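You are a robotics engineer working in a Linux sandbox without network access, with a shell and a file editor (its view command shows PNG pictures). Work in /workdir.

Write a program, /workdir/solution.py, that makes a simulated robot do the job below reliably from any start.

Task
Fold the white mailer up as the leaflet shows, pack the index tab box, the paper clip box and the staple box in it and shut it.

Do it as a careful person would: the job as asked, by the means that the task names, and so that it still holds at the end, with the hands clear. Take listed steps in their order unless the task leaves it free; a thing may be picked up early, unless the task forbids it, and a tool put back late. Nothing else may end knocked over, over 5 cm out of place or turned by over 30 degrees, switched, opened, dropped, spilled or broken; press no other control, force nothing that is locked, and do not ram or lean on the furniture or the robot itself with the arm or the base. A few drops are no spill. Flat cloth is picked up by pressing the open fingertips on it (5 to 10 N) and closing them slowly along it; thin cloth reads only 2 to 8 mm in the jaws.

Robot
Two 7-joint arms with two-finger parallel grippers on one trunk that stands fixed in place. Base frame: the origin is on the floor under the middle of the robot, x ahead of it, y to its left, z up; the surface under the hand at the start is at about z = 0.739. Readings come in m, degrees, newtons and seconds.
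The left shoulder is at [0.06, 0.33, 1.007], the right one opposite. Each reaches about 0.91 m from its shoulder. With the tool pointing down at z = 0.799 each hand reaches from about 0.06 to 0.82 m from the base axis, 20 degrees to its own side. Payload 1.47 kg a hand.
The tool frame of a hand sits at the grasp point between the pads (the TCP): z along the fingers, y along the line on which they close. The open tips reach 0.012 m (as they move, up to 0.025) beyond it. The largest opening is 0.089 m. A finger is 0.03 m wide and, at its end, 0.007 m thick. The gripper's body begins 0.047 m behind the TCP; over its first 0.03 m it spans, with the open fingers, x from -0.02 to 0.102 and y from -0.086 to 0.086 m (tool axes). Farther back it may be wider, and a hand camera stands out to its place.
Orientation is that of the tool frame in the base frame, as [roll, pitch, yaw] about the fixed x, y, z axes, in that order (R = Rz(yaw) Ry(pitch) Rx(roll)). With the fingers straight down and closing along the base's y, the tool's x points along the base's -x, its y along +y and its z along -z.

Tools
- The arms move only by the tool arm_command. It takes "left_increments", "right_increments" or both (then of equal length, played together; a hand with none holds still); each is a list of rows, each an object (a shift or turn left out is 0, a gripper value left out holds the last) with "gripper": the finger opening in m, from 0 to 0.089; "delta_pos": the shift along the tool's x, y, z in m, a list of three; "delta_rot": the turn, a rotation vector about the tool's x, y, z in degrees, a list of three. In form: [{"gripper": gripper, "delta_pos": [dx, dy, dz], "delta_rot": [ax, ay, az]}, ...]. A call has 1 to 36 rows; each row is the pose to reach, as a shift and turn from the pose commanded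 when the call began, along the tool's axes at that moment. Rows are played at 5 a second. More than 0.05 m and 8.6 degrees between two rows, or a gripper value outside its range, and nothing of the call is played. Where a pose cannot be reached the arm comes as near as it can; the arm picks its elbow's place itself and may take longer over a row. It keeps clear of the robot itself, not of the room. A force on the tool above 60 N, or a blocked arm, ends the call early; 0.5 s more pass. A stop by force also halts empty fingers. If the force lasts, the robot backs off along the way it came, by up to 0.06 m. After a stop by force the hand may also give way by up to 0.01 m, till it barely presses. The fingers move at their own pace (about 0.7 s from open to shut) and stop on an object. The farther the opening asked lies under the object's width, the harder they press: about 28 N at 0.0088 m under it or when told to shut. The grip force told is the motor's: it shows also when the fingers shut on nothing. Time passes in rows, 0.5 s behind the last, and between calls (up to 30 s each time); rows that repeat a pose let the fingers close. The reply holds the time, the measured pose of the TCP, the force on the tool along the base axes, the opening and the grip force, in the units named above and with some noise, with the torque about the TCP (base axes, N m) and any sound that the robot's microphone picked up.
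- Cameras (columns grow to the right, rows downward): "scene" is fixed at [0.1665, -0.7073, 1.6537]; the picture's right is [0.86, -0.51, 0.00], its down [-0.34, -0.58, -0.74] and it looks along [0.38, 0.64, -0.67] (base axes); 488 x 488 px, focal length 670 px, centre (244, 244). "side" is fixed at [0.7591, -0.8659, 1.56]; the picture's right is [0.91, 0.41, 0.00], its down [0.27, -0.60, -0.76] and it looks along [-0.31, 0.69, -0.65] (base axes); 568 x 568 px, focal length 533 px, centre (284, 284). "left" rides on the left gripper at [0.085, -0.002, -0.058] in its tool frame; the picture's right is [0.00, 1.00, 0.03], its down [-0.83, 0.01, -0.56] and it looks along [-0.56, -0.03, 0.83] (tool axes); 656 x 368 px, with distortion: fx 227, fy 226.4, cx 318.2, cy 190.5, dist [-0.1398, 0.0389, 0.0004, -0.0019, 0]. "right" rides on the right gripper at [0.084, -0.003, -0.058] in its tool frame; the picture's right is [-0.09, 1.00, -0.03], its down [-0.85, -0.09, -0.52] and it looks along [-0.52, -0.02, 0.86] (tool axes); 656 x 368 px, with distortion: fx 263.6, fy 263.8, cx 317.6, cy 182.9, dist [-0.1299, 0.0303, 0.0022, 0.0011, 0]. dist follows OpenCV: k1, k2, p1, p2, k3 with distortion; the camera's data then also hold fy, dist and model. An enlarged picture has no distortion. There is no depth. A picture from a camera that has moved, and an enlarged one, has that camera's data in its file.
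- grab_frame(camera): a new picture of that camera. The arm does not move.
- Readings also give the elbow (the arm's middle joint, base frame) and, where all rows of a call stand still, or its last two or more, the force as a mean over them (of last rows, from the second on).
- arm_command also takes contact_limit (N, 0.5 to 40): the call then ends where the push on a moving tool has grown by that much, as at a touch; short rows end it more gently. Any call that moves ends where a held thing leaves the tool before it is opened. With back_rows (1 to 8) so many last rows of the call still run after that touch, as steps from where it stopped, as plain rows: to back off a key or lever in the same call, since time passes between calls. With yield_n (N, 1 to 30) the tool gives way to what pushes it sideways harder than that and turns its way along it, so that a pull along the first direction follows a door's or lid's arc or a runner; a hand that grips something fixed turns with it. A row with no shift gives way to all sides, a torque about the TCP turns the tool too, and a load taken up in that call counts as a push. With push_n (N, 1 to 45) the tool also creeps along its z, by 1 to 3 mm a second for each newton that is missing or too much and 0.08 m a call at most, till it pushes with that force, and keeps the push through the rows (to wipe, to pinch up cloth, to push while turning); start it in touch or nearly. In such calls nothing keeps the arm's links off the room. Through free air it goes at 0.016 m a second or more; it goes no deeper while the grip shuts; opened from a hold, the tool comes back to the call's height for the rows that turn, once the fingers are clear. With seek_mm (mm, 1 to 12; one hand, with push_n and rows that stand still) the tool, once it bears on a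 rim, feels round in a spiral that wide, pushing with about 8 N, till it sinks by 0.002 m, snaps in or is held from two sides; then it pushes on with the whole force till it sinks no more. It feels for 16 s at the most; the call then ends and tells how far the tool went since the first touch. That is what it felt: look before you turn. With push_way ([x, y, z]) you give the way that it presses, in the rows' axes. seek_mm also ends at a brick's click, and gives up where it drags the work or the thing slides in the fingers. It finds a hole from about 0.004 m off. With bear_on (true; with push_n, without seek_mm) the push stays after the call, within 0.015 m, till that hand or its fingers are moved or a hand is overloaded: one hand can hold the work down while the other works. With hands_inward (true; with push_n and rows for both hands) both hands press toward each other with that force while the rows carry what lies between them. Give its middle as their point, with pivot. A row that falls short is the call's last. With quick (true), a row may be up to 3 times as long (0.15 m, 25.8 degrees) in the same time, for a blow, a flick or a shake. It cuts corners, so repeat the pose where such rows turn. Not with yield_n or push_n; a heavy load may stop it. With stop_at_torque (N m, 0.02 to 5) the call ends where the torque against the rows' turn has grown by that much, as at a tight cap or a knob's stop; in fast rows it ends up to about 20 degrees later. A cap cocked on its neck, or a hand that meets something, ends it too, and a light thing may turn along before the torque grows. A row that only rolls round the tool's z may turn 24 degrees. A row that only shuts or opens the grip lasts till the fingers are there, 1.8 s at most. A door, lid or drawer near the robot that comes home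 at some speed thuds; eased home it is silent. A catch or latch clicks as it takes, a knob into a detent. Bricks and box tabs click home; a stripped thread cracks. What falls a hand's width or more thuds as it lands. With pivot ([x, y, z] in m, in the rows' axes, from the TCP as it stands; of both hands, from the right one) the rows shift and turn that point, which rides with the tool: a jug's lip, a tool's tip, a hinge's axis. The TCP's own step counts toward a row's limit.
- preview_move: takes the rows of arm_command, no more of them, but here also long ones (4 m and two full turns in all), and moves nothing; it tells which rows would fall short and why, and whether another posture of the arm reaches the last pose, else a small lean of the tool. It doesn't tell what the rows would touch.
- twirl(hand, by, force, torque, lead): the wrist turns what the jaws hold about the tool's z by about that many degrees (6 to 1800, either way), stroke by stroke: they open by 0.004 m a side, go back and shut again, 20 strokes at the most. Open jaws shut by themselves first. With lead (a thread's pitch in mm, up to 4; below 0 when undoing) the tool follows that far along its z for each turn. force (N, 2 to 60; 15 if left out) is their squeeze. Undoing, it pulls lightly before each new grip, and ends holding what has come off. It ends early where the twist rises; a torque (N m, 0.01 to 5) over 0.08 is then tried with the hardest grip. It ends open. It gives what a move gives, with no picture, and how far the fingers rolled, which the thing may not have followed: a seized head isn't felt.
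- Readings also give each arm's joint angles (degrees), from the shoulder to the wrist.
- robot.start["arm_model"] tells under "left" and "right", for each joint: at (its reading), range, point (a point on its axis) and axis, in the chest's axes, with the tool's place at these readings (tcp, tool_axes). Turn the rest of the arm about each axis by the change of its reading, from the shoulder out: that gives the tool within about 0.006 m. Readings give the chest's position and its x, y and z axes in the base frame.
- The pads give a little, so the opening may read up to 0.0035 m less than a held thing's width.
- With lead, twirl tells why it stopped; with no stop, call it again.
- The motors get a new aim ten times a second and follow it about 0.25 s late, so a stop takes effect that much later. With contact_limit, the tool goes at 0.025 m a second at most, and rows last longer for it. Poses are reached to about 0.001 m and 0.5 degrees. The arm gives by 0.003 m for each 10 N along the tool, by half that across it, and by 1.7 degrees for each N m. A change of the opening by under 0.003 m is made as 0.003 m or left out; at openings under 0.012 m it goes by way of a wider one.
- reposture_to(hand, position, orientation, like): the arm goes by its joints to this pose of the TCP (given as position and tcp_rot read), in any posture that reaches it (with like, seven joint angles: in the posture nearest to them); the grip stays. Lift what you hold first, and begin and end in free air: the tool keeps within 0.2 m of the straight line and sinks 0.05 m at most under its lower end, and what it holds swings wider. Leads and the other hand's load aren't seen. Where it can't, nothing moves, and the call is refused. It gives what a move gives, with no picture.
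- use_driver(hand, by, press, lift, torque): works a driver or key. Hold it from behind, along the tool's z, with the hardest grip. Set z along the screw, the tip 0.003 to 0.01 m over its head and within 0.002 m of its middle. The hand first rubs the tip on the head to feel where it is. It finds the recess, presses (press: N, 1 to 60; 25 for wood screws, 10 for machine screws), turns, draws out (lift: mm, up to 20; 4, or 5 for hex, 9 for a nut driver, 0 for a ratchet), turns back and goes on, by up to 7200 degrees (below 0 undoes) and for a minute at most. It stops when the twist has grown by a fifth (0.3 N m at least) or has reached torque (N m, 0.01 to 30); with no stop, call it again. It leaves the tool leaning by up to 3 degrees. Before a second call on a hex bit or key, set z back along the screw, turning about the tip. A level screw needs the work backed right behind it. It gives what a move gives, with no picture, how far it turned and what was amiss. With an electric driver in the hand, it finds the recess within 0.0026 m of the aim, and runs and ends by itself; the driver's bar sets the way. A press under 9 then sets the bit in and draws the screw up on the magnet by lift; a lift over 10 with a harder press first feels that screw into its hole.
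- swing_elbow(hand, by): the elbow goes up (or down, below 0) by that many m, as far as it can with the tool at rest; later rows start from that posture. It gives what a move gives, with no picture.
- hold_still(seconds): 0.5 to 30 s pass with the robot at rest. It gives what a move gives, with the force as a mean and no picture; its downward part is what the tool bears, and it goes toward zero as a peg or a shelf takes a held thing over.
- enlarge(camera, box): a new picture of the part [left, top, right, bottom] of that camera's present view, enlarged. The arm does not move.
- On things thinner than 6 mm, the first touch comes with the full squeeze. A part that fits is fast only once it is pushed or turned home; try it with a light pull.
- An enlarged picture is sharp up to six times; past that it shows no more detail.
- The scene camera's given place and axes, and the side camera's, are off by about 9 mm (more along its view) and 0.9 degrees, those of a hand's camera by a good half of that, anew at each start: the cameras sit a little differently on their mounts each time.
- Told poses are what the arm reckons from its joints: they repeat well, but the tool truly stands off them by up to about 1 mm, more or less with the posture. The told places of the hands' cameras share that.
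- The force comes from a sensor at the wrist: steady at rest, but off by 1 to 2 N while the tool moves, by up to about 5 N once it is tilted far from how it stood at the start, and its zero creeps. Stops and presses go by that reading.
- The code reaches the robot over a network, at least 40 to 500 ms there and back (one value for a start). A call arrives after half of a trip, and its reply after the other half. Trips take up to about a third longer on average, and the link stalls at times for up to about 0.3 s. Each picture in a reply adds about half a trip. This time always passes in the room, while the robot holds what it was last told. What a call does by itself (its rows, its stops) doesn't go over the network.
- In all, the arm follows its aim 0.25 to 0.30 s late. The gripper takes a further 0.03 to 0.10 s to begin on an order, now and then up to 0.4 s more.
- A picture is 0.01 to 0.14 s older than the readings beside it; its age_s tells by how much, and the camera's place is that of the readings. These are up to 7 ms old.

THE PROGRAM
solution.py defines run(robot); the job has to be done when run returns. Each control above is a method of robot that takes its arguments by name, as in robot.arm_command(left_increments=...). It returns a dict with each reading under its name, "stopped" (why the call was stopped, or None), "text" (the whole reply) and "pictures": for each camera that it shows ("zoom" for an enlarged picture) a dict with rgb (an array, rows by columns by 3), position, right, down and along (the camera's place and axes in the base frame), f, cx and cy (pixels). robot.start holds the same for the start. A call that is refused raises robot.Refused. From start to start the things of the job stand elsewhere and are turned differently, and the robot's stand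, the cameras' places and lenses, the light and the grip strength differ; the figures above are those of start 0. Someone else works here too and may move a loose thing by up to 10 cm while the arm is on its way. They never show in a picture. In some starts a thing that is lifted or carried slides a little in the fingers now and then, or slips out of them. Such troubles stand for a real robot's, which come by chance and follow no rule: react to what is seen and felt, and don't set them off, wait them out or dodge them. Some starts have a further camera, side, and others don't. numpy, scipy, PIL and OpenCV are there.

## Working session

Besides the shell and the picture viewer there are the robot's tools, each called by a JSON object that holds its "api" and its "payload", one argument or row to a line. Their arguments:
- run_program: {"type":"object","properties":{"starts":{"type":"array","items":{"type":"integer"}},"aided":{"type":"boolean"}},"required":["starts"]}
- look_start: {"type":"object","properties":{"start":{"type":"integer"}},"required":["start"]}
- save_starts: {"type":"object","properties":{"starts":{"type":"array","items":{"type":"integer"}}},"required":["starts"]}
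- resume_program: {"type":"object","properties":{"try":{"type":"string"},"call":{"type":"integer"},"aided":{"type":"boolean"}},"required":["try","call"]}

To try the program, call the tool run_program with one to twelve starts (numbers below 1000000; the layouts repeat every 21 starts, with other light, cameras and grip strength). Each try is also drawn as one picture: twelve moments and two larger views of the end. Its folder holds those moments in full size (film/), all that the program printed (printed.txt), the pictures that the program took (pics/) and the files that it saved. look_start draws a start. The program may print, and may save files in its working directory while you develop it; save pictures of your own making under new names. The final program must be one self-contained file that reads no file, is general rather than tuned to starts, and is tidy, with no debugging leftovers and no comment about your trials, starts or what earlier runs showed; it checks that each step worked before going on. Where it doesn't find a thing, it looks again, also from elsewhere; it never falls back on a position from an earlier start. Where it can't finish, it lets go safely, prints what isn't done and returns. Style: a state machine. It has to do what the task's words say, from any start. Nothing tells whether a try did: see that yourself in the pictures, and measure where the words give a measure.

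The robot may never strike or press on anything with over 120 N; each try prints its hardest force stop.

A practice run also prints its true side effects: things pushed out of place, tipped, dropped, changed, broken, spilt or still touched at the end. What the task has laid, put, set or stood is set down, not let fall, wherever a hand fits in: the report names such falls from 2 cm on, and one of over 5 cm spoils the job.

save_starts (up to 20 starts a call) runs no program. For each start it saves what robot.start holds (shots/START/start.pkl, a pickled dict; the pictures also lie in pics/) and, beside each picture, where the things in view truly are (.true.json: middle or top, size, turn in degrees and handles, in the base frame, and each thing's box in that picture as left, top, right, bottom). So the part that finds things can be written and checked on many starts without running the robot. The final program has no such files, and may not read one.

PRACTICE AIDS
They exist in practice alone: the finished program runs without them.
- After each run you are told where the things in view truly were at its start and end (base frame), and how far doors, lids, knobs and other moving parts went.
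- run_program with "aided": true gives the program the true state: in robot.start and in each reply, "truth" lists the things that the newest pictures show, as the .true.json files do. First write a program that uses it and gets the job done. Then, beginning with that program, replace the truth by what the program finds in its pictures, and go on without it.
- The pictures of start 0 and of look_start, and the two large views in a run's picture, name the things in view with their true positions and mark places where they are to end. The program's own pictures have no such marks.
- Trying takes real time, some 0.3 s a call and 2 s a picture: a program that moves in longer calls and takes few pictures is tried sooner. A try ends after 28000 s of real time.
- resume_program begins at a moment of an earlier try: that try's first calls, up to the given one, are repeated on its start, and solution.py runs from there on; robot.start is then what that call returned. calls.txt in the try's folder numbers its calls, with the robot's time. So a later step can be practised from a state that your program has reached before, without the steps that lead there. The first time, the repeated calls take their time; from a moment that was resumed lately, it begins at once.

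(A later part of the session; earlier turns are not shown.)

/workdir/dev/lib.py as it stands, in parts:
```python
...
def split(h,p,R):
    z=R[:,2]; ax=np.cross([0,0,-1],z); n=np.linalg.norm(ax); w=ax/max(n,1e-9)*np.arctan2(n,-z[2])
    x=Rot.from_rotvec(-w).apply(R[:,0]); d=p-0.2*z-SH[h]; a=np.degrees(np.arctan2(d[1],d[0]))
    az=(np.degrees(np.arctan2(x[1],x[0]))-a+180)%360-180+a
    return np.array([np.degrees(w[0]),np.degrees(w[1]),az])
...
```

View /tmp/chk361.png

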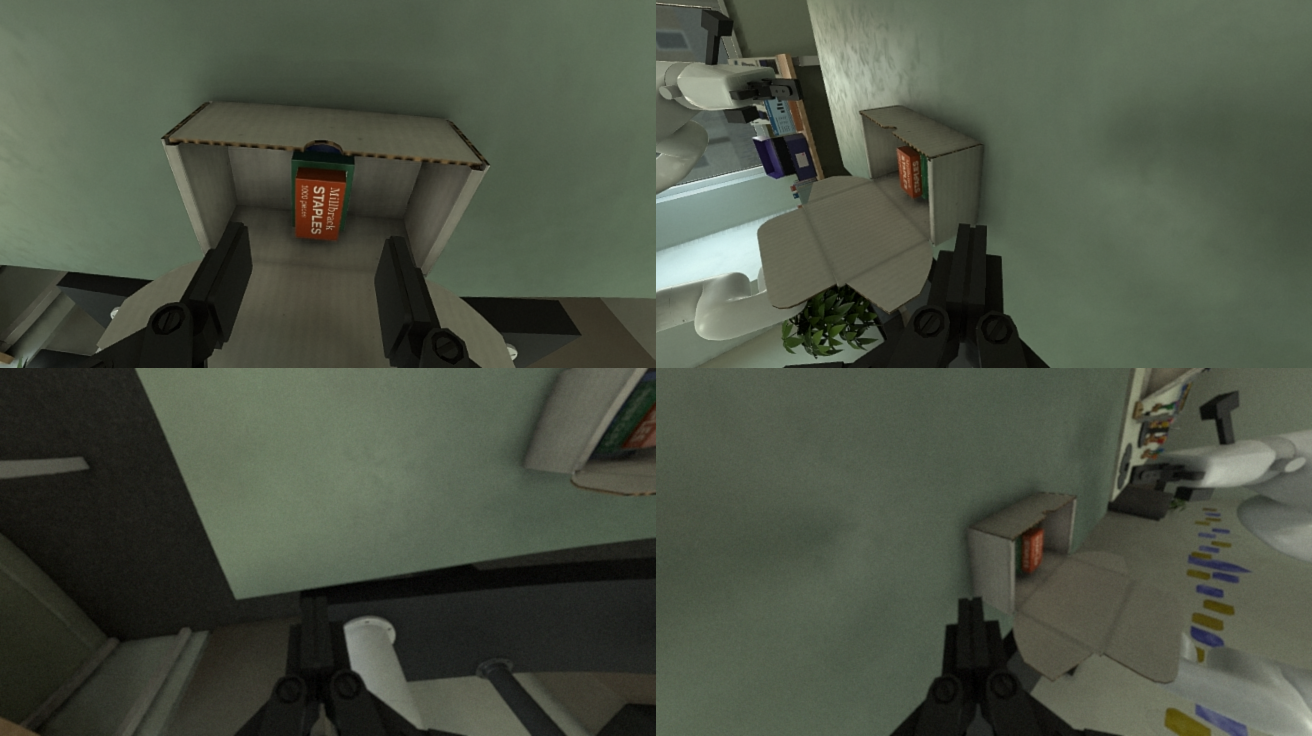

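{"api": "run_program", "payload": {
  "starts": [369,370,371,372,373,374,375,376,377]
}}

```text
start 369: the program ran to its end; ended at 988 s after 630 calls; force stops 0; side effects: none; picture: runs/140_start369/film.png
truly, at the start (base frame, m): white mailer middle [0.513, 0.039, 0.737], turned -90.0 degrees; index tab box middle [0.878, -0.277, 0.743], turned -166.0 degrees; white mailer inside top [0.517, 0.039, 0.739], turned -90.0 degrees; paper clip box middle [0.651, -0.209, 0.744], turned 108.0 degrees; staple box middle [0.388, 0.296, 0.744], turned -135.0 degrees; white mailer left front ear middle [0.428, 0.153, 0.737], turned to -0.0 degrees (shut 90.0, open 0.0); white mailer right inner wall middle [0.513, -0.158, 0.737], turned to 0.0 degrees (shut 90.0, open 0.0); white mailer left outer wall middle [0.513, 0.165, 0.737], turned to -0.0 degrees (shut 90.0, open 0.0); white mailer left wall top middle [0.513, 0.201, 0.737], turned to 0.0 degrees (shut 90.0, open 0.0); white mailer front wall middle [0.427, 0.039, 0.737], turned to 0.0 degrees (shut 90.0, open 0.0); white mailer right wall top middle [0.513, -0.123, 0.737], turned to 0.0 degrees (shut 90.0, open 0.0); white mailer left inner wall middle [0.513, 0.236, 0.737], turned to 0.0 degrees (shut 90.0, open 0.0); white mailer right outer wall middle [0.513, -0.087, 0.737], turned to -0.0 degrees (shut 90.0, open 0.0); white mailer left back ear middle [0.598, 0.152, 0.737], turned to 0.0 degrees (shut 90.0, open 0.0); white mailer right front ear middle [0.428, -0.075, 0.737], turned to -0.0 degrees (shut 90.0, open 0.0); white mailer back wall middle [0.599, 0.039, 0.737], turned to -0.0 degrees (shut 90.0, open 0.0)
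truly, at the end (base frame, m): white mailer middle [0.425, 0.0, 0.737], turned 89.0 degrees; index tab box middle [0.424, -0.002, 0.746], turned 179.0 degrees; white mailer inside top [0.421, 0.0, 0.739], turned 89.0 degrees; paper clip box middle [0.418, 0.0, 0.762], turned -2.0 degrees; staple box middle [0.418, -0.001, 0.779], turned 179.0 degrees; white mailer left wall top middle [0.424, -0.091, 0.802], turned to 94.8 degrees (shut 90.0, open 0.0); white mailer right wall top middle [0.426, 0.09, 0.802], turned to 92.2 degrees (shut 90.0, open 0.0); white mailer left front ear middle [0.454, -0.091, 0.769], turned to 89.5 degrees (shut 90.0, open 0.0); white mailer right front ear middle [0.457, 0.089, 0.769], turned to 89.5 degrees (shut 90.0, open 0.0); white mailer left outer wall middle [0.424, -0.094, 0.77], turned to 89.6 degrees (shut 90.0, open 0.0); white mailer right outer wall middle [0.426, 0.093, 0.77], turned to 89.6 degrees (shut 90.0, open 0.0); white mailer left inner wall middle [0.424, -0.087, 0.77], turned to 85.6 degrees (shut 90.0, open 0.0); white mailer left lid wing middle [0.422, -0.083, 0.776], turned to 88.0 degrees (shut 90.0, open 0.0); white mailer right inner wall middle [0.426, 0.086, 0.77], turned to 87.2 degrees (shut 90.0, open 0.0); white mailer right lid wing middle [0.425, 0.082, 0.776], turned to 89.1 degrees (shut 90.0, open 0.0); white mailer left back ear middle [0.394, -0.09, 0.768], turned to 89.5 degrees (shut 90.0, open 0.0)
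truly, parts that move: white mailer left front ear turns from 90 (shut) to 0 (open) degrees: -0 at the start, -11.2 to 172 on the way, 89.5 at the end; white mailer right inner wall turns from 90 (shut) to 0 (open) degrees: 0 at the start, 0 to 109.6 on the way, 87.2 at the end; white mailer left outer wall turns from 90 (shut) to 0 (open) degrees: -0 at the start, -0.2 to 90.5 on the way, 89.6 at the end; white mailer left wall top turns from 90 (shut) to 0 (open) degrees: 0 at the start, 0 to 99.4 on the way, 94.8 at the end; white mailer front wall turns from 90 (shut) to 0 (open) degrees: 0 at the start, 0 to 142.1 on the way, 89.2 at the end; white mailer right wall top turns from 90 (shut) to 0 (open) degrees: 0 at the start, 0 to 99.1 on the way, 92.2 at the end; white mailer left inner wall turns from 90 (shut) to 0 (open) degrees: 0 at the start, 0 to 109.2 on the way, 85.6 at the end; white mailer right outer wall turns from 90 (shut) to 0 (open) degrees: -0 at the start, -0 to 90.4 on the way, 89.6 at the end
The mailer is folded, packed and shut.

start 370: the program ran to its end; ended at 893 s after 606 calls; force stops 0; side effects: none; picture: runs/140_start370/film.png
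truly, at the start (base frame, m): white mailer middle [0.62, -0.024, 0.74], turned 144.0 degrees; index tab box middle [0.562, 0.354, 0.746], turned -103.0 degrees; white mailer inside top [0.618, -0.028, 0.742], turned 144.0 degrees; paper clip box middle [0.707, -0.211, 0.747], turned -171.0 degrees; staple box middle [0.611, -0.335, 0.747], turned -94.0 degrees; white mailer tuck flap middle [0.473, -0.23, 0.74], turned to -0.0 degrees (shut 90.0, open 0.0); white mailer lid middle [0.52, -0.164, 0.74], turned to -0.0 degrees (shut 90.0, open 0.0); white mailer right lid wing middle [0.434, -0.102, 0.74], turned to 0.0 degrees (shut 90.0, open 0.0); white mailer left lid wing middle [0.607, -0.225, 0.74], turned to 0.0 degrees (shut 90.0, open 0.0); white mailer back wall middle [0.57, -0.095, 0.74], turned to -0.0 degrees (shut 90.0, open 0.0); white mailer right back ear middle [0.478, -0.027, 0.74], turned to 0.0 degrees (shut 90.0, open 0.0); white mailer right inner wall middle [0.46, 0.09, 0.74], turned to 0.0 degrees (shut 90.0, open 0.0); white mailer left back ear middle [0.663, -0.16, 0.74], turned to 0.0 degrees (shut 90.0, open 0.0); white mailer right wall top middle [0.489, 0.07, 0.74], turned to 0.0 degrees (shut 90.0, open 0.0); white mailer right outer wall middle [0.518, 0.049, 0.74], turned to -0.0 degrees (shut 90.0, open 0.0); white mailer right front ear middle [0.577, 0.111, 0.74], turned to -0.0 degrees (shut 90.0, open 0.0)
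truly, at the end (base frame, m): white mailer middle [0.43, -0.001, 0.74], turned 88.0 degrees; index tab box middle [0.426, -0.001, 0.749], turned 179.0 degrees; white mailer inside top [0.426, -0.001, 0.742], turned 88.0 degrees; paper clip box middle [0.423, 0.0, 0.765], turned 179.0 degrees; staple box middle [0.422, -0.001, 0.782], turned 178.0 degrees; white mailer left wall top middle [0.428, -0.092, 0.805], turned to 93.9 degrees (shut 90.0, open 0.0); white mailer right wall top middle [0.433, 0.089, 0.805], turned to 92.5 degrees (shut 90.0, open 0.0); white mailer left front ear middle [0.458, -0.092, 0.772], turned to 89.5 degrees (shut 90.0, open 0.0); white mailer right front ear middle [0.463, 0.088, 0.772], turned to 89.5 degrees (shut 90.0, open 0.0); white mailer left outer wall middle [0.428, -0.095, 0.773], turned to 89.6 degrees (shut 90.0, open 0.0); white mailer right outer wall middle [0.433, 0.092, 0.773], turned to 89.6 degrees (shut 90.0, open 0.0); white mailer left inner wall middle [0.428, -0.088, 0.773], turned to 85.6 degrees (shut 90.0, open 0.0); white mailer left lid wing middle [0.427, -0.084, 0.779], turned to 89.0 degrees (shut 90.0, open 0.0); white mailer right inner wall middle [0.433, 0.085, 0.773], turned to 86.8 degrees (shut 90.0, open 0.0); white mailer right lid wing middle [0.431, 0.081, 0.779], turned to 89.1 degrees (shut 90.0, open 0.0); white mailer left back ear middle [0.398, -0.091, 0.771], turned to 89.5 degrees (shut 90.0, open 0.0)
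truly, parts that move: white mailer tuck flap turns from 90 (shut) to 0 (open) degrees: -0 at the start, -1.6 to 109 on the way, 88.2 at the end; white mailer lid turns from 90 (shut) to 0 (open) degrees: -0 at the start, -8.9 to 91.4 on the way, 91.4 at the end; white mailer right lid wing turns from 90 (shut) to 0 (open) degrees: 0 at the start, 0 to 97 on the way, 89.1 at the end; white mailer left lid wing turns from 90 (shut) to 0 (open) degrees: 0 at the start, -0.1 to 97.7 on the way, 89 at the end; white mailer back wall turns from 90 (shut) to 0 (open) degrees: -0 at the start, -0 to 143.6 on the way, 91.2 at the end; white mailer right back ear turns from 90 (shut) to 0 (open) degrees: 0 at the start, -14.9 to 169.9 on the way, 89.5 at the end; white mailer right inner wall turns from 90 (shut) to 0 (open) degrees: 0 at the start, 0 to 109.6 on the way, 86.8 at the end; white mailer left back ear turns from 90 (shut) to 0 (open) degrees: 0 at the start, -14.9 to 171 on the way, 89.5 at the end
Could not fold the other ears: the panel ('back ear', 1) stands at 72 degrees.
The mailer is folded, packed and shut.

start 371: the program ran to its end; ended at 924 s after 592 calls; force stops 0; side effects: none; picture: runs/140_start371/film.png
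truly, at the start (base frame, m): white mailer middle [0.558, 0.147, 0.746], turned 135.0 degrees; index tab box middle [0.694, -0.142, 0.752], turned -158.0 degrees; white mailer inside top [0.555, 0.144, 0.748], turned 135.0 degrees; paper clip box middle [0.811, -0.004, 0.754], turned 24.0 degrees; staple box middle [0.713, 0.35, 0.753], turned -49.0 degrees; white mailer right inner wall middle [0.418, 0.286, 0.746], turned to 0.0 degrees (shut 90.0, open 0.0); white mailer right wall top middle [0.443, 0.261, 0.746], turned to 0.0 degrees (shut 90.0, open 0.0); white mailer right outer wall middle [0.468, 0.236, 0.746], turned to -0.0 degrees (shut 90.0, open 0.0); white mailer right front ear middle [0.537, 0.287, 0.746], turned to -0.0 degrees (shut 90.0, open 0.0); white mailer right back ear middle [0.417, 0.167, 0.746], turned to 0.0 degrees (shut 90.0, open 0.0); white mailer front wall middle [0.618, 0.208, 0.746], turned to 0.0 degrees (shut 90.0, open 0.0); white mailer right lid wing middle [0.362, 0.1, 0.746], turned to 0.0 degrees (shut 90.0, open 0.0); white mailer back wall middle [0.497, 0.085, 0.746], turned to -0.0 degrees (shut 90.0, open 0.0); white mailer left lid wing middle [0.512, -0.049, 0.746], turned to 0.0 degrees (shut 90.0, open 0.0); white mailer tuck flap middle [0.38, -0.033, 0.746], turned to -0.0 degrees (shut 90.0, open 0.0); white mailer lid middle [0.437, 0.025, 0.746], turned to -0.0 degrees (shut 90.0, open 0.0)
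truly, at the end (base frame, m): white mailer middle [0.433, 0.0, 0.746], turned 88.0 degrees; index tab box middle [0.426, 0.001, 0.755], turned 178.0 degrees; paper clip box middle [0.424, 0.001, 0.772], turned -3.0 degrees; staple box middle [0.427, 0.001, 0.789], turned -2.0 degrees; white mailer left wall top middle [0.429, -0.09, 0.811], turned to 94.3 degrees (shut 90.0, open 0.0); white mailer right wall top middle [0.436, 0.09, 0.811], turned to 92.6 degrees (shut 90.0, open 0.0); white mailer left front ear middle [0.46, -0.091, 0.778], turned to 89.5 degrees (shut 90.0, open 0.0); white mailer left outer wall middle [0.429, -0.093, 0.779], turned to 89.6 degrees (shut 90.0, open 0.0); white mailer right outer wall middle [0.436, 0.094, 0.779], turned to 89.6 degrees (shut 90.0, open 0.0); white mailer left inner wall middle [0.429, -0.086, 0.779], turned to 85.1 degrees (shut 90.0, open 0.0); white mailer left lid wing middle [0.428, -0.082, 0.785], turned to 89.0 degrees (shut 90.0, open 0.0); white mailer right inner wall middle [0.436, 0.086, 0.779], turned to 86.8 degrees (shut 90.0, open 0.0); white mailer right lid wing middle [0.434, 0.083, 0.785], turned to 89.1 degrees (shut 90.0, open 0.0); white mailer left back ear middle [0.4, -0.089, 0.777], turned to 89.5 degrees (shut 90.0, open 0.0); white mailer lid middle [0.432, 0.0, 0.809], turned to 91.4 degrees (shut 90.0, open 0.0); white mailer front wall middle [0.487, -0.002, 0.779], turned to 89.2 degrees (shut 90.0, open 0.0)
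truly, parts that move: white mailer right inner wall turns from 90 (shut) to 0 (open) degrees: 0 at the start, 0 to 105.6 on the way, 86.8 at the end; white mailer right wall top turns from 90 (shut) to 0 (open) degrees: 0 at the start, 0 to 98.4 on the way, 92.6 at the end; white mailer right outer wall turns from 90 (shut) to 0 (open) degrees: -0 at the start, -0.1 to 90.4 on the way, 89.6 at the end; white mailer right front ear turns from 90 (shut) to 0 (open) degrees: -0 at the start, -17.1 to 172 on the way, 89.5 at the end; white mailer right back ear turns from 90 (shut) to 0 (open) degrees: 0 at the start, -21.1 to 170.9 on the way, 89.5 at the end; white mailer front wall turns from 90 (shut) to 0 (open) degrees: 0 at the start, 0 to 144.2 on the way, 89.2 at the end; white mailer right lid wing turns from 90 (shut) to 0 (open) degrees: 0 at the start, 0 to 97.8 on the way, 89.1 at the end; white mailer back wall turns from 90 (shut) to 0 (open) degrees: -0 at the start, -0 to 145.4 on the way, 91.2 at the end
The mailer is folded, packed and shut.

start 372: the program ran to its end; ended at 1031 s after 658 calls; force stops 0; side effects: none; picture: runs/140_start372/film.png
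truly, at the start (base frame, m): white mailer middle [0.524, 0.028, 0.734], turned -107.0 degrees; index tab box middle [0.409, 0.287, 0.74], turned -8.0 degrees; white mailer inside top [0.528, 0.027, 0.735], turned -107.0 degrees; paper clip box middle [0.665, -0.225, 0.74], turned -91.0 degrees; staple box middle [0.515, -0.324, 0.741], turned 157.0 degrees; white mailer right inner wall middle [0.465, -0.16, 0.734], turned to 0.0 degrees (shut 90.0, open 0.0); white mailer right wall top middle [0.476, -0.127, 0.734], turned to 0.0 degrees (shut 90.0, open 0.0); white mailer right outer wall middle [0.487, -0.092, 0.734], turned to -0.0 degrees (shut 90.0, open 0.0); white mailer right front ear middle [0.409, -0.055, 0.734], turned to -0.0 degrees (shut 90.0, open 0.0); white mailer right back ear middle [0.572, -0.106, 0.734], turned to 0.0 degrees (shut 90.0, open 0.0); white mailer left front ear middle [0.477, 0.162, 0.734], turned to -0.0 degrees (shut 90.0, open 0.0); white mailer front wall middle [0.442, 0.054, 0.734], turned to 0.0 degrees (shut 90.0, open 0.0); white mailer right lid wing middle [0.656, -0.125, 0.734], turned to 0.0 degrees (shut 90.0, open 0.0); white mailer left outer wall middle [0.562, 0.148, 0.734], turned to -0.0 degrees (shut 90.0, open 0.0); white mailer back wall middle [0.607, 0.002, 0.734], turned to -0.0 degrees (shut 90.0, open 0.0); white mailer left wall top middle [0.573, 0.182, 0.734], turned to 0.0 degrees (shut 90.0, open 0.0)
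truly, at the end (base frame, m): white mailer middle [0.437, -0.002, 0.734], turned 88.0 degrees; index tab box middle [0.431, -0.001, 0.743], turned -2.0 degrees; white mailer inside top [0.433, -0.002, 0.735], turned 88.0 degrees; paper clip box middle [0.429, -0.002, 0.759], turned 177.0 degrees; staple box middle [0.432, -0.002, 0.776], turned 177.0 degrees; white mailer left wall top middle [0.433, -0.092, 0.798], turned to 94.0 degrees (shut 90.0, open 0.0); white mailer right wall top middle [0.441, 0.088, 0.798], turned to 92.9 degrees (shut 90.0, open 0.0); white mailer left front ear middle [0.464, -0.093, 0.765], turned to 89.5 degrees (shut 90.0, open 0.0); white mailer right front ear middle [0.471, 0.087, 0.765], turned to 89.5 degrees (shut 90.0, open 0.0); white mailer left outer wall middle [0.433, -0.095, 0.766], turned to 89.6 degrees (shut 90.0, open 0.0); white mailer right outer wall middle [0.441, 0.092, 0.766], turned to 89.6 degrees (shut 90.0, open 0.0); white mailer left inner wall middle [0.433, -0.088, 0.766], turned to 85.6 degrees (shut 90.0, open 0.0); white mailer left lid wing middle [0.432, -0.084, 0.772], turned to 88.8 degrees (shut 90.0, open 0.0); white mailer right inner wall middle [0.441, 0.084, 0.766], turned to 86.5 degrees (shut 90.0, open 0.0); white mailer right lid wing middle [0.439, 0.081, 0.772], turned to 89.1 degrees (shut 90.0, open 0.0); white mailer left back ear middle [0.404, -0.091, 0.764], turned to 89.5 degrees (shut 90.0, open 0.0)
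truly, parts that move: white mailer right inner wall turns from 90 (shut) to 0 (open) degrees: 0 at the start, 0 to 109.5 on the way, 86.5 at the end; white mailer right wall top turns from 90 (shut) to 0 (open) degrees: 0 at the start, -0.1 to 99 on the way, 92.9 at the end; white mailer right outer wall turns from 90 (shut) to 0 (open) degrees: -0 at the start, -0.3 to 90.5 on the way, 89.6 at the end; white mailer right front ear turns from 90 (shut) to 0 (open) degrees: -0 at the start, -18.7 to 172 on the way, 89.5 at the end; white mailer right back ear turns from 90 (shut) to 0 (open) degrees: 0 at the start, -21.7 to 154.8 on the way, 89.5 at the end; white mailer left front ear turns from 90 (shut) to 0 (open) degrees: -0 at the start, -18.7 to 172 on the way, 89.5 at the end; white mailer front wall turns from 90 (shut) to 0 (open) degrees: 0 at the start, 0 to 144.9 on the way, 89.2 at the end; white mailer right lid wing turns from 90 (shut) to 0 (open) degrees: 0 at the start, 0 to 97.6 on the way, 89.1 at the end
The mailer is folded, packed and shut.

start 373: the program ran to its end; ended at 1095 s after 739 calls; force stops 0; side effects: none; picture: runs/140_start373/film.png
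truly, at the start (base frame, m): white mailer middle [0.547, 0.064, 0.747], turned 75.0 degrees; index tab box middle [0.861, -0.062, 0.754], turned -39.0 degrees; white mailer inside top [0.543, 0.065, 0.749], turned 75.0 degrees; paper clip box middle [0.587, 0.354, 0.754], turned 56.0 degrees; staple box middle [0.793, -0.363, 0.754], turned -168.0 degrees; white mailer left inner wall middle [0.495, -0.126, 0.747], turned to 0.0 degrees (shut 90.0, open 0.0); white mailer left wall top middle [0.504, -0.092, 0.747], turned to 0.0 degrees (shut 90.0, open 0.0); white mailer left front ear middle [0.599, -0.068, 0.747], turned to -0.0 degrees (shut 90.0, open 0.0); white mailer left outer wall middle [0.514, -0.058, 0.747], turned to -0.0 degrees (shut 90.0, open 0.0); white mailer right back ear middle [0.495, 0.196, 0.747], turned to 0.0 degrees (shut 90.0, open 0.0); white mailer right lid wing middle [0.409, 0.211, 0.747], turned to 0.0 degrees (shut 90.0, open 0.0); white mailer left back ear middle [0.435, -0.023, 0.747], turned to 0.0 degrees (shut 90.0, open 0.0); white mailer back wall middle [0.463, 0.087, 0.747], turned to -0.0 degrees (shut 90.0, open 0.0); white mailer right outer wall middle [0.58, 0.185, 0.747], turned to -0.0 degrees (shut 90.0, open 0.0); white mailer lid middle [0.381, 0.109, 0.747], turned to -0.0 degrees (shut 90.0, open 0.0); white mailer right wall top middle [0.59, 0.22, 0.747], turned to 0.0 degrees (shut 90.0, open 0.0)
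truly, at the end (base frame, m): white mailer middle [0.439, -0.004, 0.747], turned 89.0 degrees; index tab box middle [0.434, -0.003, 0.757], turned -1.0 degrees; white mailer inside top [0.435, -0.004, 0.749], turned 89.0 degrees; paper clip box middle [0.432, -0.004, 0.774], turned -1.0 degrees; staple box middle [0.435, -0.004, 0.791], turned 178.0 degrees; white mailer left wall top middle [0.437, -0.094, 0.812], turned to 94.7 degrees (shut 90.0, open 0.0); white mailer right wall top middle [0.44, 0.086, 0.812], turned to 93.1 degrees (shut 90.0, open 0.0); white mailer left front ear middle [0.468, -0.095, 0.779], turned to 89.5 degrees (shut 90.0, open 0.0); white mailer right front ear middle [0.471, 0.085, 0.779], turned to 89.5 degrees (shut 90.0, open 0.0); white mailer left outer wall middle [0.437, -0.098, 0.78], turned to 89.6 degrees (shut 90.0, open 0.0); white mailer right outer wall middle [0.44, 0.089, 0.78], turned to 89.6 degrees (shut 90.0, open 0.0); white mailer left inner wall middle [0.437, -0.091, 0.78], turned to 85.7 degrees (shut 90.0, open 0.0); white mailer left lid wing middle [0.436, -0.087, 0.786], turned to 88.0 degrees (shut 90.0, open 0.0); white mailer right inner wall middle [0.44, 0.082, 0.78], turned to 86.3 degrees (shut 90.0, open 0.0); white mailer right lid wing middle [0.439, 0.078, 0.786], turned to 89.1 degrees (shut 90.0, open 0.0); white mailer left back ear middle [0.408, -0.094, 0.778], turned to 89.5 degrees (shut 90.0, open 0.0)
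truly, parts that move: white mailer left inner wall turns from 90 (shut) to 0 (open) degrees: 0 at the start, 0 to 106.2 on the way, 85.7 at the end; white mailer left wall top turns from 90 (shut) to 0 (open) degrees: 0 at the start, 0 to 99.4 on the way, 94.7 at the end; white mailer left front ear turns from 90 (shut) to 0 (open) degrees: -0 at the start, -20.2 to 172 on the way, 89.5 at the end; white mailer left outer wall turns from 90 (shut) to 0 (open) degrees: -0 at the start, -0.1 to 90.4 on the way, 89.6 at the end; white mailer right back ear turns from 90 (shut) to 0 (open) degrees: 0 at the start, -18.4 to 172 on the way, 89.5 at the end; white mailer right lid wing turns from 90 (shut) to 0 (open) degrees: 0 at the start, 0 to 97.2 on the way, 89.1 at the end; white mailer left back ear turns from 90 (shut) to 0 (open) degrees: 0 at the start, -18.4 to 170.1 on the way, 89.5 at the end; white mailer back wall turns from 90 (shut) to 0 (open) degrees: -0 at the start, -0 to 144.4 on the way, 91.2 at the end
Could not lift the back wall: it has slipped off the finger.
Could not lift the back wall: it has slipped off the finger.
The mailer is folded, packed and shut.

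start 374: the program ran to its end; ended at 808 s after 547 calls; force stops 0; side effects: none; picture: runs/140_start374/film.png
truly, at the start (base frame, m): white mailer middle [0.504, -0.1, 0.74], turned 166.0 degrees; index tab box middle [0.686, -0.351, 0.747], turned -90.0 degrees; white mailer inside top [0.503, -0.104, 0.741], turned 166.0 degrees; paper clip box middle [0.576, 0.343, 0.747], turned -55.0 degrees; staple box middle [0.801, -0.145, 0.746], turned 131.0 degrees; white mailer tuck flap middle [0.445, -0.346, 0.74], turned to -0.0 degrees (shut 90.0, open 0.0); white mailer lid middle [0.464, -0.267, 0.74], turned to -0.0 degrees (shut 90.0, open 0.0); mailer leaflet middle [0.807, 0.355, 0.871], turned -85.0 degrees; white mailer right lid wing middle [0.361, -0.242, 0.74], turned to 0.0 degrees (shut 90.0, open 0.0); white mailer back wall middle [0.484, -0.185, 0.74], turned to -0.0 degrees (shut 90.0, open 0.0); white mailer left lid wing middle [0.567, -0.292, 0.74], turned to 0.0 degrees (shut 90.0, open 0.0); white mailer front wall middle [0.525, -0.017, 0.74], turned to 0.0 degrees (shut 90.0, open 0.0); white mailer left front ear middle [0.635, -0.045, 0.74], turned to -0.0 degrees (shut 90.0, open 0.0); white mailer right back ear middle [0.374, -0.156, 0.74], turned to 0.0 degrees (shut 90.0, open 0.0); white mailer left back ear middle [0.595, -0.21, 0.74], turned to 0.0 degrees (shut 90.0, open 0.0); white mailer right front ear middle [0.414, 0.009, 0.74], turned to -0.0 degrees (shut 90.0, open 0.0)
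truly, at the end (base frame, m): white mailer middle [0.425, 0.0, 0.74], turned 89.0 degrees; index tab box middle [0.421, 0.0, 0.75], turned -1.0 degrees; paper clip box middle [0.418, 0.001, 0.767], turned -1.0 degrees; staple box middle [0.417, -0.001, 0.783], turned -1.0 degrees; white mailer right wall top middle [0.427, 0.09, 0.805], turned to 92.9 degrees (shut 90.0, open 0.0); white mailer left wall top middle [0.423, -0.09, 0.805], turned to 93.7 degrees (shut 90.0, open 0.0); white mailer right front ear middle [0.457, 0.09, 0.771], turned to 89.5 degrees (shut 90.0, open 0.0); white mailer right outer wall middle [0.427, 0.094, 0.773], turned to 89.6 degrees (shut 90.0, open 0.0); white mailer left outer wall middle [0.423, -0.093, 0.773], turned to 89.6 degrees (shut 90.0, open 0.0); white mailer right inner wall middle [0.427, 0.087, 0.773], turned to 86.4 degrees (shut 90.0, open 0.0); white mailer right lid wing middle [0.425, 0.083, 0.779], turned to 89.1 degrees (shut 90.0, open 0.0); white mailer left inner wall middle [0.424, -0.086, 0.773], turned to 85.7 degrees (shut 90.0, open 0.0); white mailer left lid wing middle [0.422, -0.082, 0.779], turned to 89.0 degrees (shut 90.0, open 0.0); white mailer right back ear middle [0.397, 0.091, 0.771], turned to 89.5 degrees (shut 90.0, open 0.0); white mailer left back ear middle [0.394, -0.089, 0.771], turned to 89.5 degrees (shut 90.0, open 0.0); white mailer lid middle [0.425, 0.0, 0.803], turned to 91.4 degrees (shut 90.0, open 0.0)
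truly, parts that move: white mailer tuck flap turns from 90 (shut) to 0 (open) degrees: -0 at the start, -1.6 to 107.3 on the way, 88.2 at the end; white mailer lid turns from 90 (shut) to 0 (open) degrees: -0 at the start, -8.7 to 91.4 on the way, 91.4 at the end; white mailer right lid wing turns from 90 (shut) to 0 (open) degrees: 0 at the start, 0 to 96.8 on the way, 89.1 at the end; white mailer back wall turns from 90 (shut) to 0 (open) degrees: -0 at the start, -0 to 142.2 on the way, 91.2 at the end; white mailer left lid wing turns from 90 (shut) to 0 (open) degrees: 0 at the start, 0 to 97.3 on the way, 89 at the end; white mailer front wall turns from 90 (shut) to 0 (open) degrees: 0 at the start, 0 to 141.6 on the way, 89.2 at the end; white mailer left front ear turns from 90 (shut) to 0 (open) degrees: -0 at the start, -9.7 to 172 on the way, 89.5 at the end; white mailer right back ear turns from 90 (shut) to 0 (open) degrees: 0 at the start, -11.6 to 153.5 on the way, 89.5 at the end
The mailer is folded, packed and shut.

start 375: the program ran to its end; ended at 889 s after 603 calls; force stops 0; side effects: none; picture: runs/140_start375/film.png
truly, at the start (base frame, m): white mailer middle [0.523, 0.182, 0.747], turned -171.0 degrees; index tab box middle [0.872, 0.098, 0.753], turned -167.0 degrees; white mailer inside top [0.524, 0.178, 0.749], turned -171.0 degrees; paper clip box middle [0.6, 0.485, 0.753], turned 138.0 degrees; staple box middle [0.596, -0.186, 0.754], turned 119.0 degrees; white mailer right lid wing middle [0.444, -0.004, 0.747], turned to 0.0 degrees (shut 90.0, open 0.0); white mailer tuck flap middle [0.561, -0.068, 0.747], turned to -0.0 degrees (shut 90.0, open 0.0); white mailer lid middle [0.549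, 0.012, 0.747], turned to -0.0 degrees (shut 90.0, open 0.0); white mailer right front ear middle [0.398, 0.249, 0.747], turned to -0.0 degrees (shut 90.0, open 0.0); white mailer front wall middle [0.51, 0.267, 0.747], turned to 0.0 degrees (shut 90.0, open 0.0); white mailer right back ear middle [0.423, 0.081, 0.747], turned to 0.0 degrees (shut 90.0, open 0.0); white mailer back wall middle [0.536, 0.096, 0.747], turned to -0.0 degrees (shut 90.0, open 0.0); white mailer right outer wall middle [0.399, 0.163, 0.747], turned to -0.0 degrees (shut 90.0, open 0.0); white mailer right wall top middle [0.363, 0.158, 0.747], turned to 0.0 degrees (shut 90.0, open 0.0); white mailer left lid wing middle [0.653, 0.028, 0.747], turned to 0.0 degrees (shut 90.0, open 0.0); white mailer right inner wall middle [0.328, 0.152, 0.747], turned to 0.0 degrees (shut 90.0, open 0.0)
truly, at the end (base frame, m): white mailer middle [0.436, -0.003, 0.747], turned 89.0 degrees; index tab box middle [0.433, -0.003, 0.756], turned 179.0 degrees; white mailer inside top [0.432, -0.003, 0.749], turned 89.0 degrees; paper clip box middle [0.433, -0.003, 0.772], turned 180.0 degrees; staple box middle [0.433, -0.002, 0.788], turned 179.0 degrees; white mailer left wall top middle [0.435, -0.093, 0.812], turned to 94.1 degrees (shut 90.0, open 0.0); white mailer right wall top middle [0.437, 0.088, 0.812], turned to 92.8 degrees (shut 90.0, open 0.0); white mailer left front ear middle [0.466, -0.093, 0.779], turned to 89.5 degrees (shut 90.0, open 0.0); white mailer right front ear middle [0.467, 0.087, 0.779], turned to 89.5 degrees (shut 90.0, open 0.0); white mailer left outer wall middle [0.435, -0.096, 0.78], turned to 89.6 degrees (shut 90.0, open 0.0); white mailer right outer wall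 middle [0.437, 0.091, 0.78], turned to 89.6 degrees (shut 90.0, open 0.0); white mailer left inner wall middle [0.435, -0.09, 0.78], turned to 86.3 degrees (shut 90.0, open 0.0); white mailer left lid wing middle [0.434, -0.085, 0.786], turned to 88.0 degrees (shut 90.0, open 0.0); white mailer right inner wall middle [0.437, 0.084, 0.78], turned to 86.5 degrees (shut 90.0, open 0.0); white mailer right lid wing middle [0.436, 0.08, 0.786], turned to 89.1 degrees (shut 90.0, open 0.0); white mailer left back ear middle [0.406, -0.092, 0.778], turned to 89.5 degrees (shut 90.0, open 0.0)
truly, parts that move: white mailer right lid wing turns from 90 (shut) to 0 (open) degrees: 0 at the start, 0 to 96.7 on the way, 89.1 at the end; white mailer tuck flap turns from 90 (shut) to 0 (open) degrees: -0 at the start, -2.1 to 109.2 on the way, 88.3 at the end; white mailer lid turns from 90 (shut) to 0 (open) degrees: -0 at the start, -9 to 91.4 on the way, 91.4 at the end; white mailer right front ear turns from 90 (shut) to 0 (open) degrees: -0 at the start, -18.6 to 172 on the way, 89.5 at the end; white mailer front wall turns from 90 (shut) to 0 (open) degrees: 0 at the start, 0 to 144.7 on the way, 89.2 at the end; white mailer right back ear turns from 90 (shut) to 0 (open) degrees: 0 at the start, -21.2 to 172 on the way, 89.5 at the end; white mailer back wall turns from 90 (shut) to 0 (open) degrees: -0 at the start, -0 to 145.4 on the way, 91.2 at the end; white mailer right outer wall turns from 90 (shut) to 0 (open) degrees: -0 at the start, -0.1 to 90.5 on the way, 89.6 at the end
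The mailer is folded, packed and shut.

start 376: the program ran to its end; ended at 1205 s after 690 calls; force stops 0; side effects: none; picture: runs/140_start376/film.png
truly, at the start (base frame, m): white mailer middle [0.518, -0.089, 0.75], turned -105.0 degrees; index tab box middle [0.602, -0.426, 0.757], turned -107.0 degrees; white mailer inside top [0.522, -0.09, 0.752], turned -105.0 degrees; paper clip box middle [0.849, -0.23, 0.757], turned 19.0 degrees; staple box middle [0.559, 0.209, 0.757], turned 7.0 degrees; white mailer left front ear middle [0.466, 0.043, 0.75], turned to -0.0 degrees (shut 90.0, open 0.0); white mailer left outer wall middle [0.551, 0.033, 0.75], turned to -0.0 degrees (shut 90.0, open 0.0); white mailer left wall top middle [0.56, 0.067, 0.75], turned to 0.0 degrees (shut 90.0, open 0.0); white mailer left inner wall middle [0.57, 0.101, 0.75], turned to 0.0 degrees (shut 90.0, open 0.0); white mailer front wall middle [0.435, -0.066, 0.75], turned to 0.0 degrees (shut 90.0, open 0.0); white mailer right inner wall middle [0.466, -0.279, 0.75], turned to 0.0 degrees (shut 90.0, open 0.0); white mailer right wall top middle [0.475, -0.245, 0.75], turned to 0.0 degrees (shut 90.0, open 0.0); white mailer left back ear middle [0.63, -0.001, 0.75], turned to 0.0 degrees (shut 90.0, open 0.0); white mailer right outer wall middle [0.485, -0.21, 0.75], turned to -0.0 degrees (shut 90.0, open 0.0); white mailer right back ear middle [0.57, -0.221, 0.75], turned to 0.0 degrees (shut 90.0, open 0.0); white mailer right front ear middle [0.406, -0.176, 0.75], turned to -0.0 degrees (shut 90.0, open 0.0)
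truly, at the end (base frame, m): white mailer middle [0.429, -0.001, 0.75], turned 90.0 degrees; white mailer inside top [0.425, -0.001, 0.752], turned 90.0 degrees; paper clip box middle [0.423, -0.002, 0.777], turned 0.0 degrees; staple box middle [0.423, -0.001, 0.793], turned 1.0 degrees; white mailer left wall top middle [0.43, -0.091, 0.815], turned to 93.8 degrees (shut 90.0, open 0.0); white mailer right wall top middle [0.428, 0.089, 0.815], turned to 93.0 degrees (shut 90.0, open 0.0); white mailer left front ear middle [0.46, -0.091, 0.782], turned to 89.5 degrees (shut 90.0, open 0.0); white mailer right front ear middle [0.459, 0.089, 0.782], turned to 89.5 degrees (shut 90.0, open 0.0); white mailer left outer wall middle [0.43, -0.095, 0.783], turned to 89.6 degrees (shut 90.0, open 0.0); white mailer right outer wall middle [0.428, 0.092, 0.783], turned to 89.6 degrees (shut 90.0, open 0.0); white mailer left inner wall middle [0.43, -0.088, 0.783], turned to 85.6 degrees (shut 90.0, open 0.0); white mailer left lid wing middle [0.429, -0.084, 0.789], turned to 89.0 degrees (shut 90.0, open 0.0); white mailer right inner wall middle [0.429, 0.085, 0.783], turned to 86.4 degrees (shut 90.0, open 0.0); white mailer right lid wing middle [0.427, 0.081, 0.789], turned to 89.1 degrees (shut 90.0, open 0.0); white mailer left back ear middle [0.4, -0.092, 0.781], turned to 89.5 degrees (shut 90.0, open 0.0); white mailer right back ear middle [0.399, 0.089, 0.781], turned to 89.5 degrees (shut 90.0, open 0.0)
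truly, parts that move: white mailer left front ear turns from 90 (shut) to 0 (open) degrees: -0 at the start, -11.7 to 171.6 on the way, 89.5 at the end; white mailer left outer wall turns from 90 (shut) to 0 (open) degrees: -0 at the start, -0.1 to 90.5 on the way, 89.6 at the end; white mailer left wall top turns from 90 (shut) to 0 (open) degrees: 0 at the start, 0 to 99.3 on the way, 93.8 at the end; white mailer left inner wall turns from 90 (shut) to 0 (open) degrees: 0 at the start, 0 to 108.4 on the way, 85.6 at the end; white mailer front wall turns from 90 (shut) to 0 (open) degrees: 0 at the start, 0 to 142.2 on the way, 89.2 at the end; white mailer right inner wall turns from 90 (shut) to 0 (open) degrees: 0 at the start, 0 to 109 on the way, 86.4 at the end; white mailer right wall top turns from 90 (shut) to 0 (open) degrees: 0 at the start, 0 to 98.3 on the way, 93 at the end; white mailer left back ear turns from 90 (shut) to 0 (open) degrees: 0 at the start, -14.8 to 170.9 on the way, 89.5 at the end
Could not lift the back wall: it has slipped off the finger.
The mailer is folded, packed and shut.

start 377: the program ran to its end; ended at 870 s after 568 calls; force stops 0; side effects: none; picture: runs/140_start377/film.png
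truly, at the start (base frame, m): white mailer middle [0.521, -0.136, 0.736], turned -18.0 degrees; index tab box middle [0.574, 0.359, 0.743], turned -19.0 degrees; white mailer inside top [0.522, -0.133, 0.737], turned -18.0 degrees; paper clip box middle [0.725, -0.318, 0.743], turned 169.0 degrees; staple box middle [0.437, -0.296, 0.742], turned -51.0 degrees; white mailer left lid wing middle [0.473, 0.059, 0.736], turned to 0.0 degrees (shut 90.0, open 0.0); white mailer left back ear middle [0.439, -0.02, 0.736], turned to 0.0 degrees (shut 90.0, open 0.0); white mailer lid middle [0.573, 0.027, 0.736], turned to -0.0 degrees (shut 90.0, open 0.0); white mailer back wall middle [0.547, -0.054, 0.736], turned to -0.0 degrees (shut 90.0, open 0.0); white mailer tuck flap middle [0.598, 0.104, 0.736], turned to -0.0 degrees (shut 90.0, open 0.0); white mailer left outer wall middle [0.401, -0.098, 0.736], turned to -0.0 degrees (shut 90.0, open 0.0); white mailer left wall top middle [0.367, -0.087, 0.736], turned to 0.0 degrees (shut 90.0, open 0.0); white mailer left inner wall middle [0.333, -0.076, 0.736], turned to 0.0 degrees (shut 90.0, open 0.0); white mailer front wall middle [0.494, -0.218, 0.736], turned to 0.0 degrees (shut 90.0, open 0.0); white mailer right front ear middle [0.603, -0.252, 0.736], turned to -0.0 degrees (shut 90.0, open 0.0); white mailer right lid wing middle [0.674, -0.006, 0.736], turned to 0.0 degrees (shut 90.0, open 0.0)
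truly, at the end (base frame, m): white mailer middle [0.425, 0.0, 0.736], turned 88.0 degrees; white mailer inside top [0.421, 0.0, 0.737], turned 88.0 degrees; paper clip box middle [0.419, 0.0, 0.763], turned 178.0 degrees; staple box middle [0.42, 0.001, 0.779], turned -2.0 degrees; white mailer left wall top middle [0.423, -0.09, 0.801], turned to 94.2 degrees (shut 90.0, open 0.0); white mailer right wall top middle [0.428, 0.09, 0.801], turned to 92.9 degrees (shut 90.0, open 0.0); white mailer left front ear middle [0.453, -0.091, 0.767], turned to 89.5 degrees (shut 90.0, open 0.0); white mailer right front ear middle [0.459, 0.089, 0.767], turned to 89.5 degrees (shut 90.0, open 0.0); white mailer left outer wall middle [0.422, -0.093, 0.769], turned to 89.6 degrees (shut 90.0, open 0.0); white mailer right outer wall middle [0.429, 0.094, 0.769], turned to 89.6 degrees (shut 90.0, open 0.0); white mailer left inner wall middle [0.423, -0.086, 0.769], turned to 85.2 degrees (shut 90.0, open 0.0); white mailer left lid wing middle [0.421, -0.082, 0.775], turned to 89.0 degrees (shut 90.0, open 0.0); white mailer right inner wall middle [0.428, 0.087, 0.769], turned to 86.5 degrees (shut 90.0, open 0.0); white mailer right lid wing middle [0.427, 0.083, 0.775], turned to 89.1 degrees (shut 90.0, open 0.0); white mailer left back ear middle [0.393, -0.089, 0.767], turned to 89.5 degrees (shut 90.0, open 0.0); white mailer right back ear middle [0.399, 0.091, 0.767], turned to 89.5 degrees (shut 90.0, open 0.0)
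truly, parts that move: white mailer left lid wing turns from 90 (shut) to 0 (open) degrees: 0 at the start, -0.2 to 96.5 on the way, 89 at the end; white mailer left back ear turns from 90 (shut) to 0 (open) degrees: 0 at the start, -13.7 to 169.2 on the way, 89.5 at the end; white mailer lid turns from 90 (shut) to 0 (open) degrees: -0 at the start, -8.6 to 91.4 on the way, 91.4 at the end; white mailer back wall turns from 90 (shut) to 0 (open) degrees: -0 at the start, -0 to 142.9 on the way, 91.2 at the end; white mailer tuck flap turns from 90 (shut) to 0 (open) degrees: -0 at the start, -1.6 to 106.7 on the way, 88.2 at the end; white mailer left outer wall turns from 90 (shut) to 0 (open) degrees: -0 at the start, -0.1 to 90.5 on the way, 89.6 at the end; white mailer left wall top turns from 90 (shut) to 0 (open) degrees: 0 at the start, 0 to 98.9 on the way, 94.2 at the end; white mailer left inner wall turns from 90 (shut) to 0 (open) degrees: 0 at the start, 0 to 108.7 on the way, 85.2 at the end
The mailer is folded, packed and shut.
```

```bash
cd /workdir; python3 -c "
from PIL import Image, ImageDraw
import glob
ds=sorted(glob.glob('runs/139_*')+glob.glob('runs/140_*'))
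W,H=400,225
im=Image.new('RGB',(W*4,H*6))
for i,d in enumerate(ds):
    f=sorted(glob.glob(d+'/pics/*_right.png'))[-1]
    t=Image.open(f).crop((128,40,528,265)).point(lambda v:min(255,int(v*1.3))); ImageDraw.Draw(t).text((4,4),d[-3:],fill='yellow')
    im.paste(t,(W*(i%4),H*(i//4)))
im.save('/tmp/ends.png')
im=Image.new('RGB',(1312,736))
for r,d in enumerate(ds[-2:]):
    print(d, [f.split('/')[-1] for f in sorted(glob.glob(d+'/pics/*.png'))[-16:]])
    fs=sorted(glob.glob(d+'/pics/*.png'))[-14:-12]
    for c,f in enumerate(fs): im.paste(Image.open(f),(656*c,368*r))
im.save('/tmp/trays.png')
"; cmp solution.py runs/140_start377/solution.py && echo same; grep -n "open(\|pickle\|imwrite\|truth\|DEV" solution.py; python3 -m pyflakes solution.py 2>&1 | head
```

```text
runs/140_start376 ['697_left.png', '698_right.png', '708_left.png', '709_right.png', '716_left.png', '717_right.png', '728_left.png', '729_right.png', '731_left.png', '732_right.png', '736_left.png', '737_right.png', '742_left.png', '743_right.png', '750_left.png', '751_right.png']
runs/140_start377 ['567_left.png', '568_right.png', '578_left.png', '579_right.png', '586_left.png', '587_right.png', '599_left.png', '600_right.png', '602_left.png', '603_right.png', '607_left.png', '608_right.png', '612_left.png', '613_right.png', '620_left.png', '621_right.png']
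same
python3.13: No module named pyflakes
```

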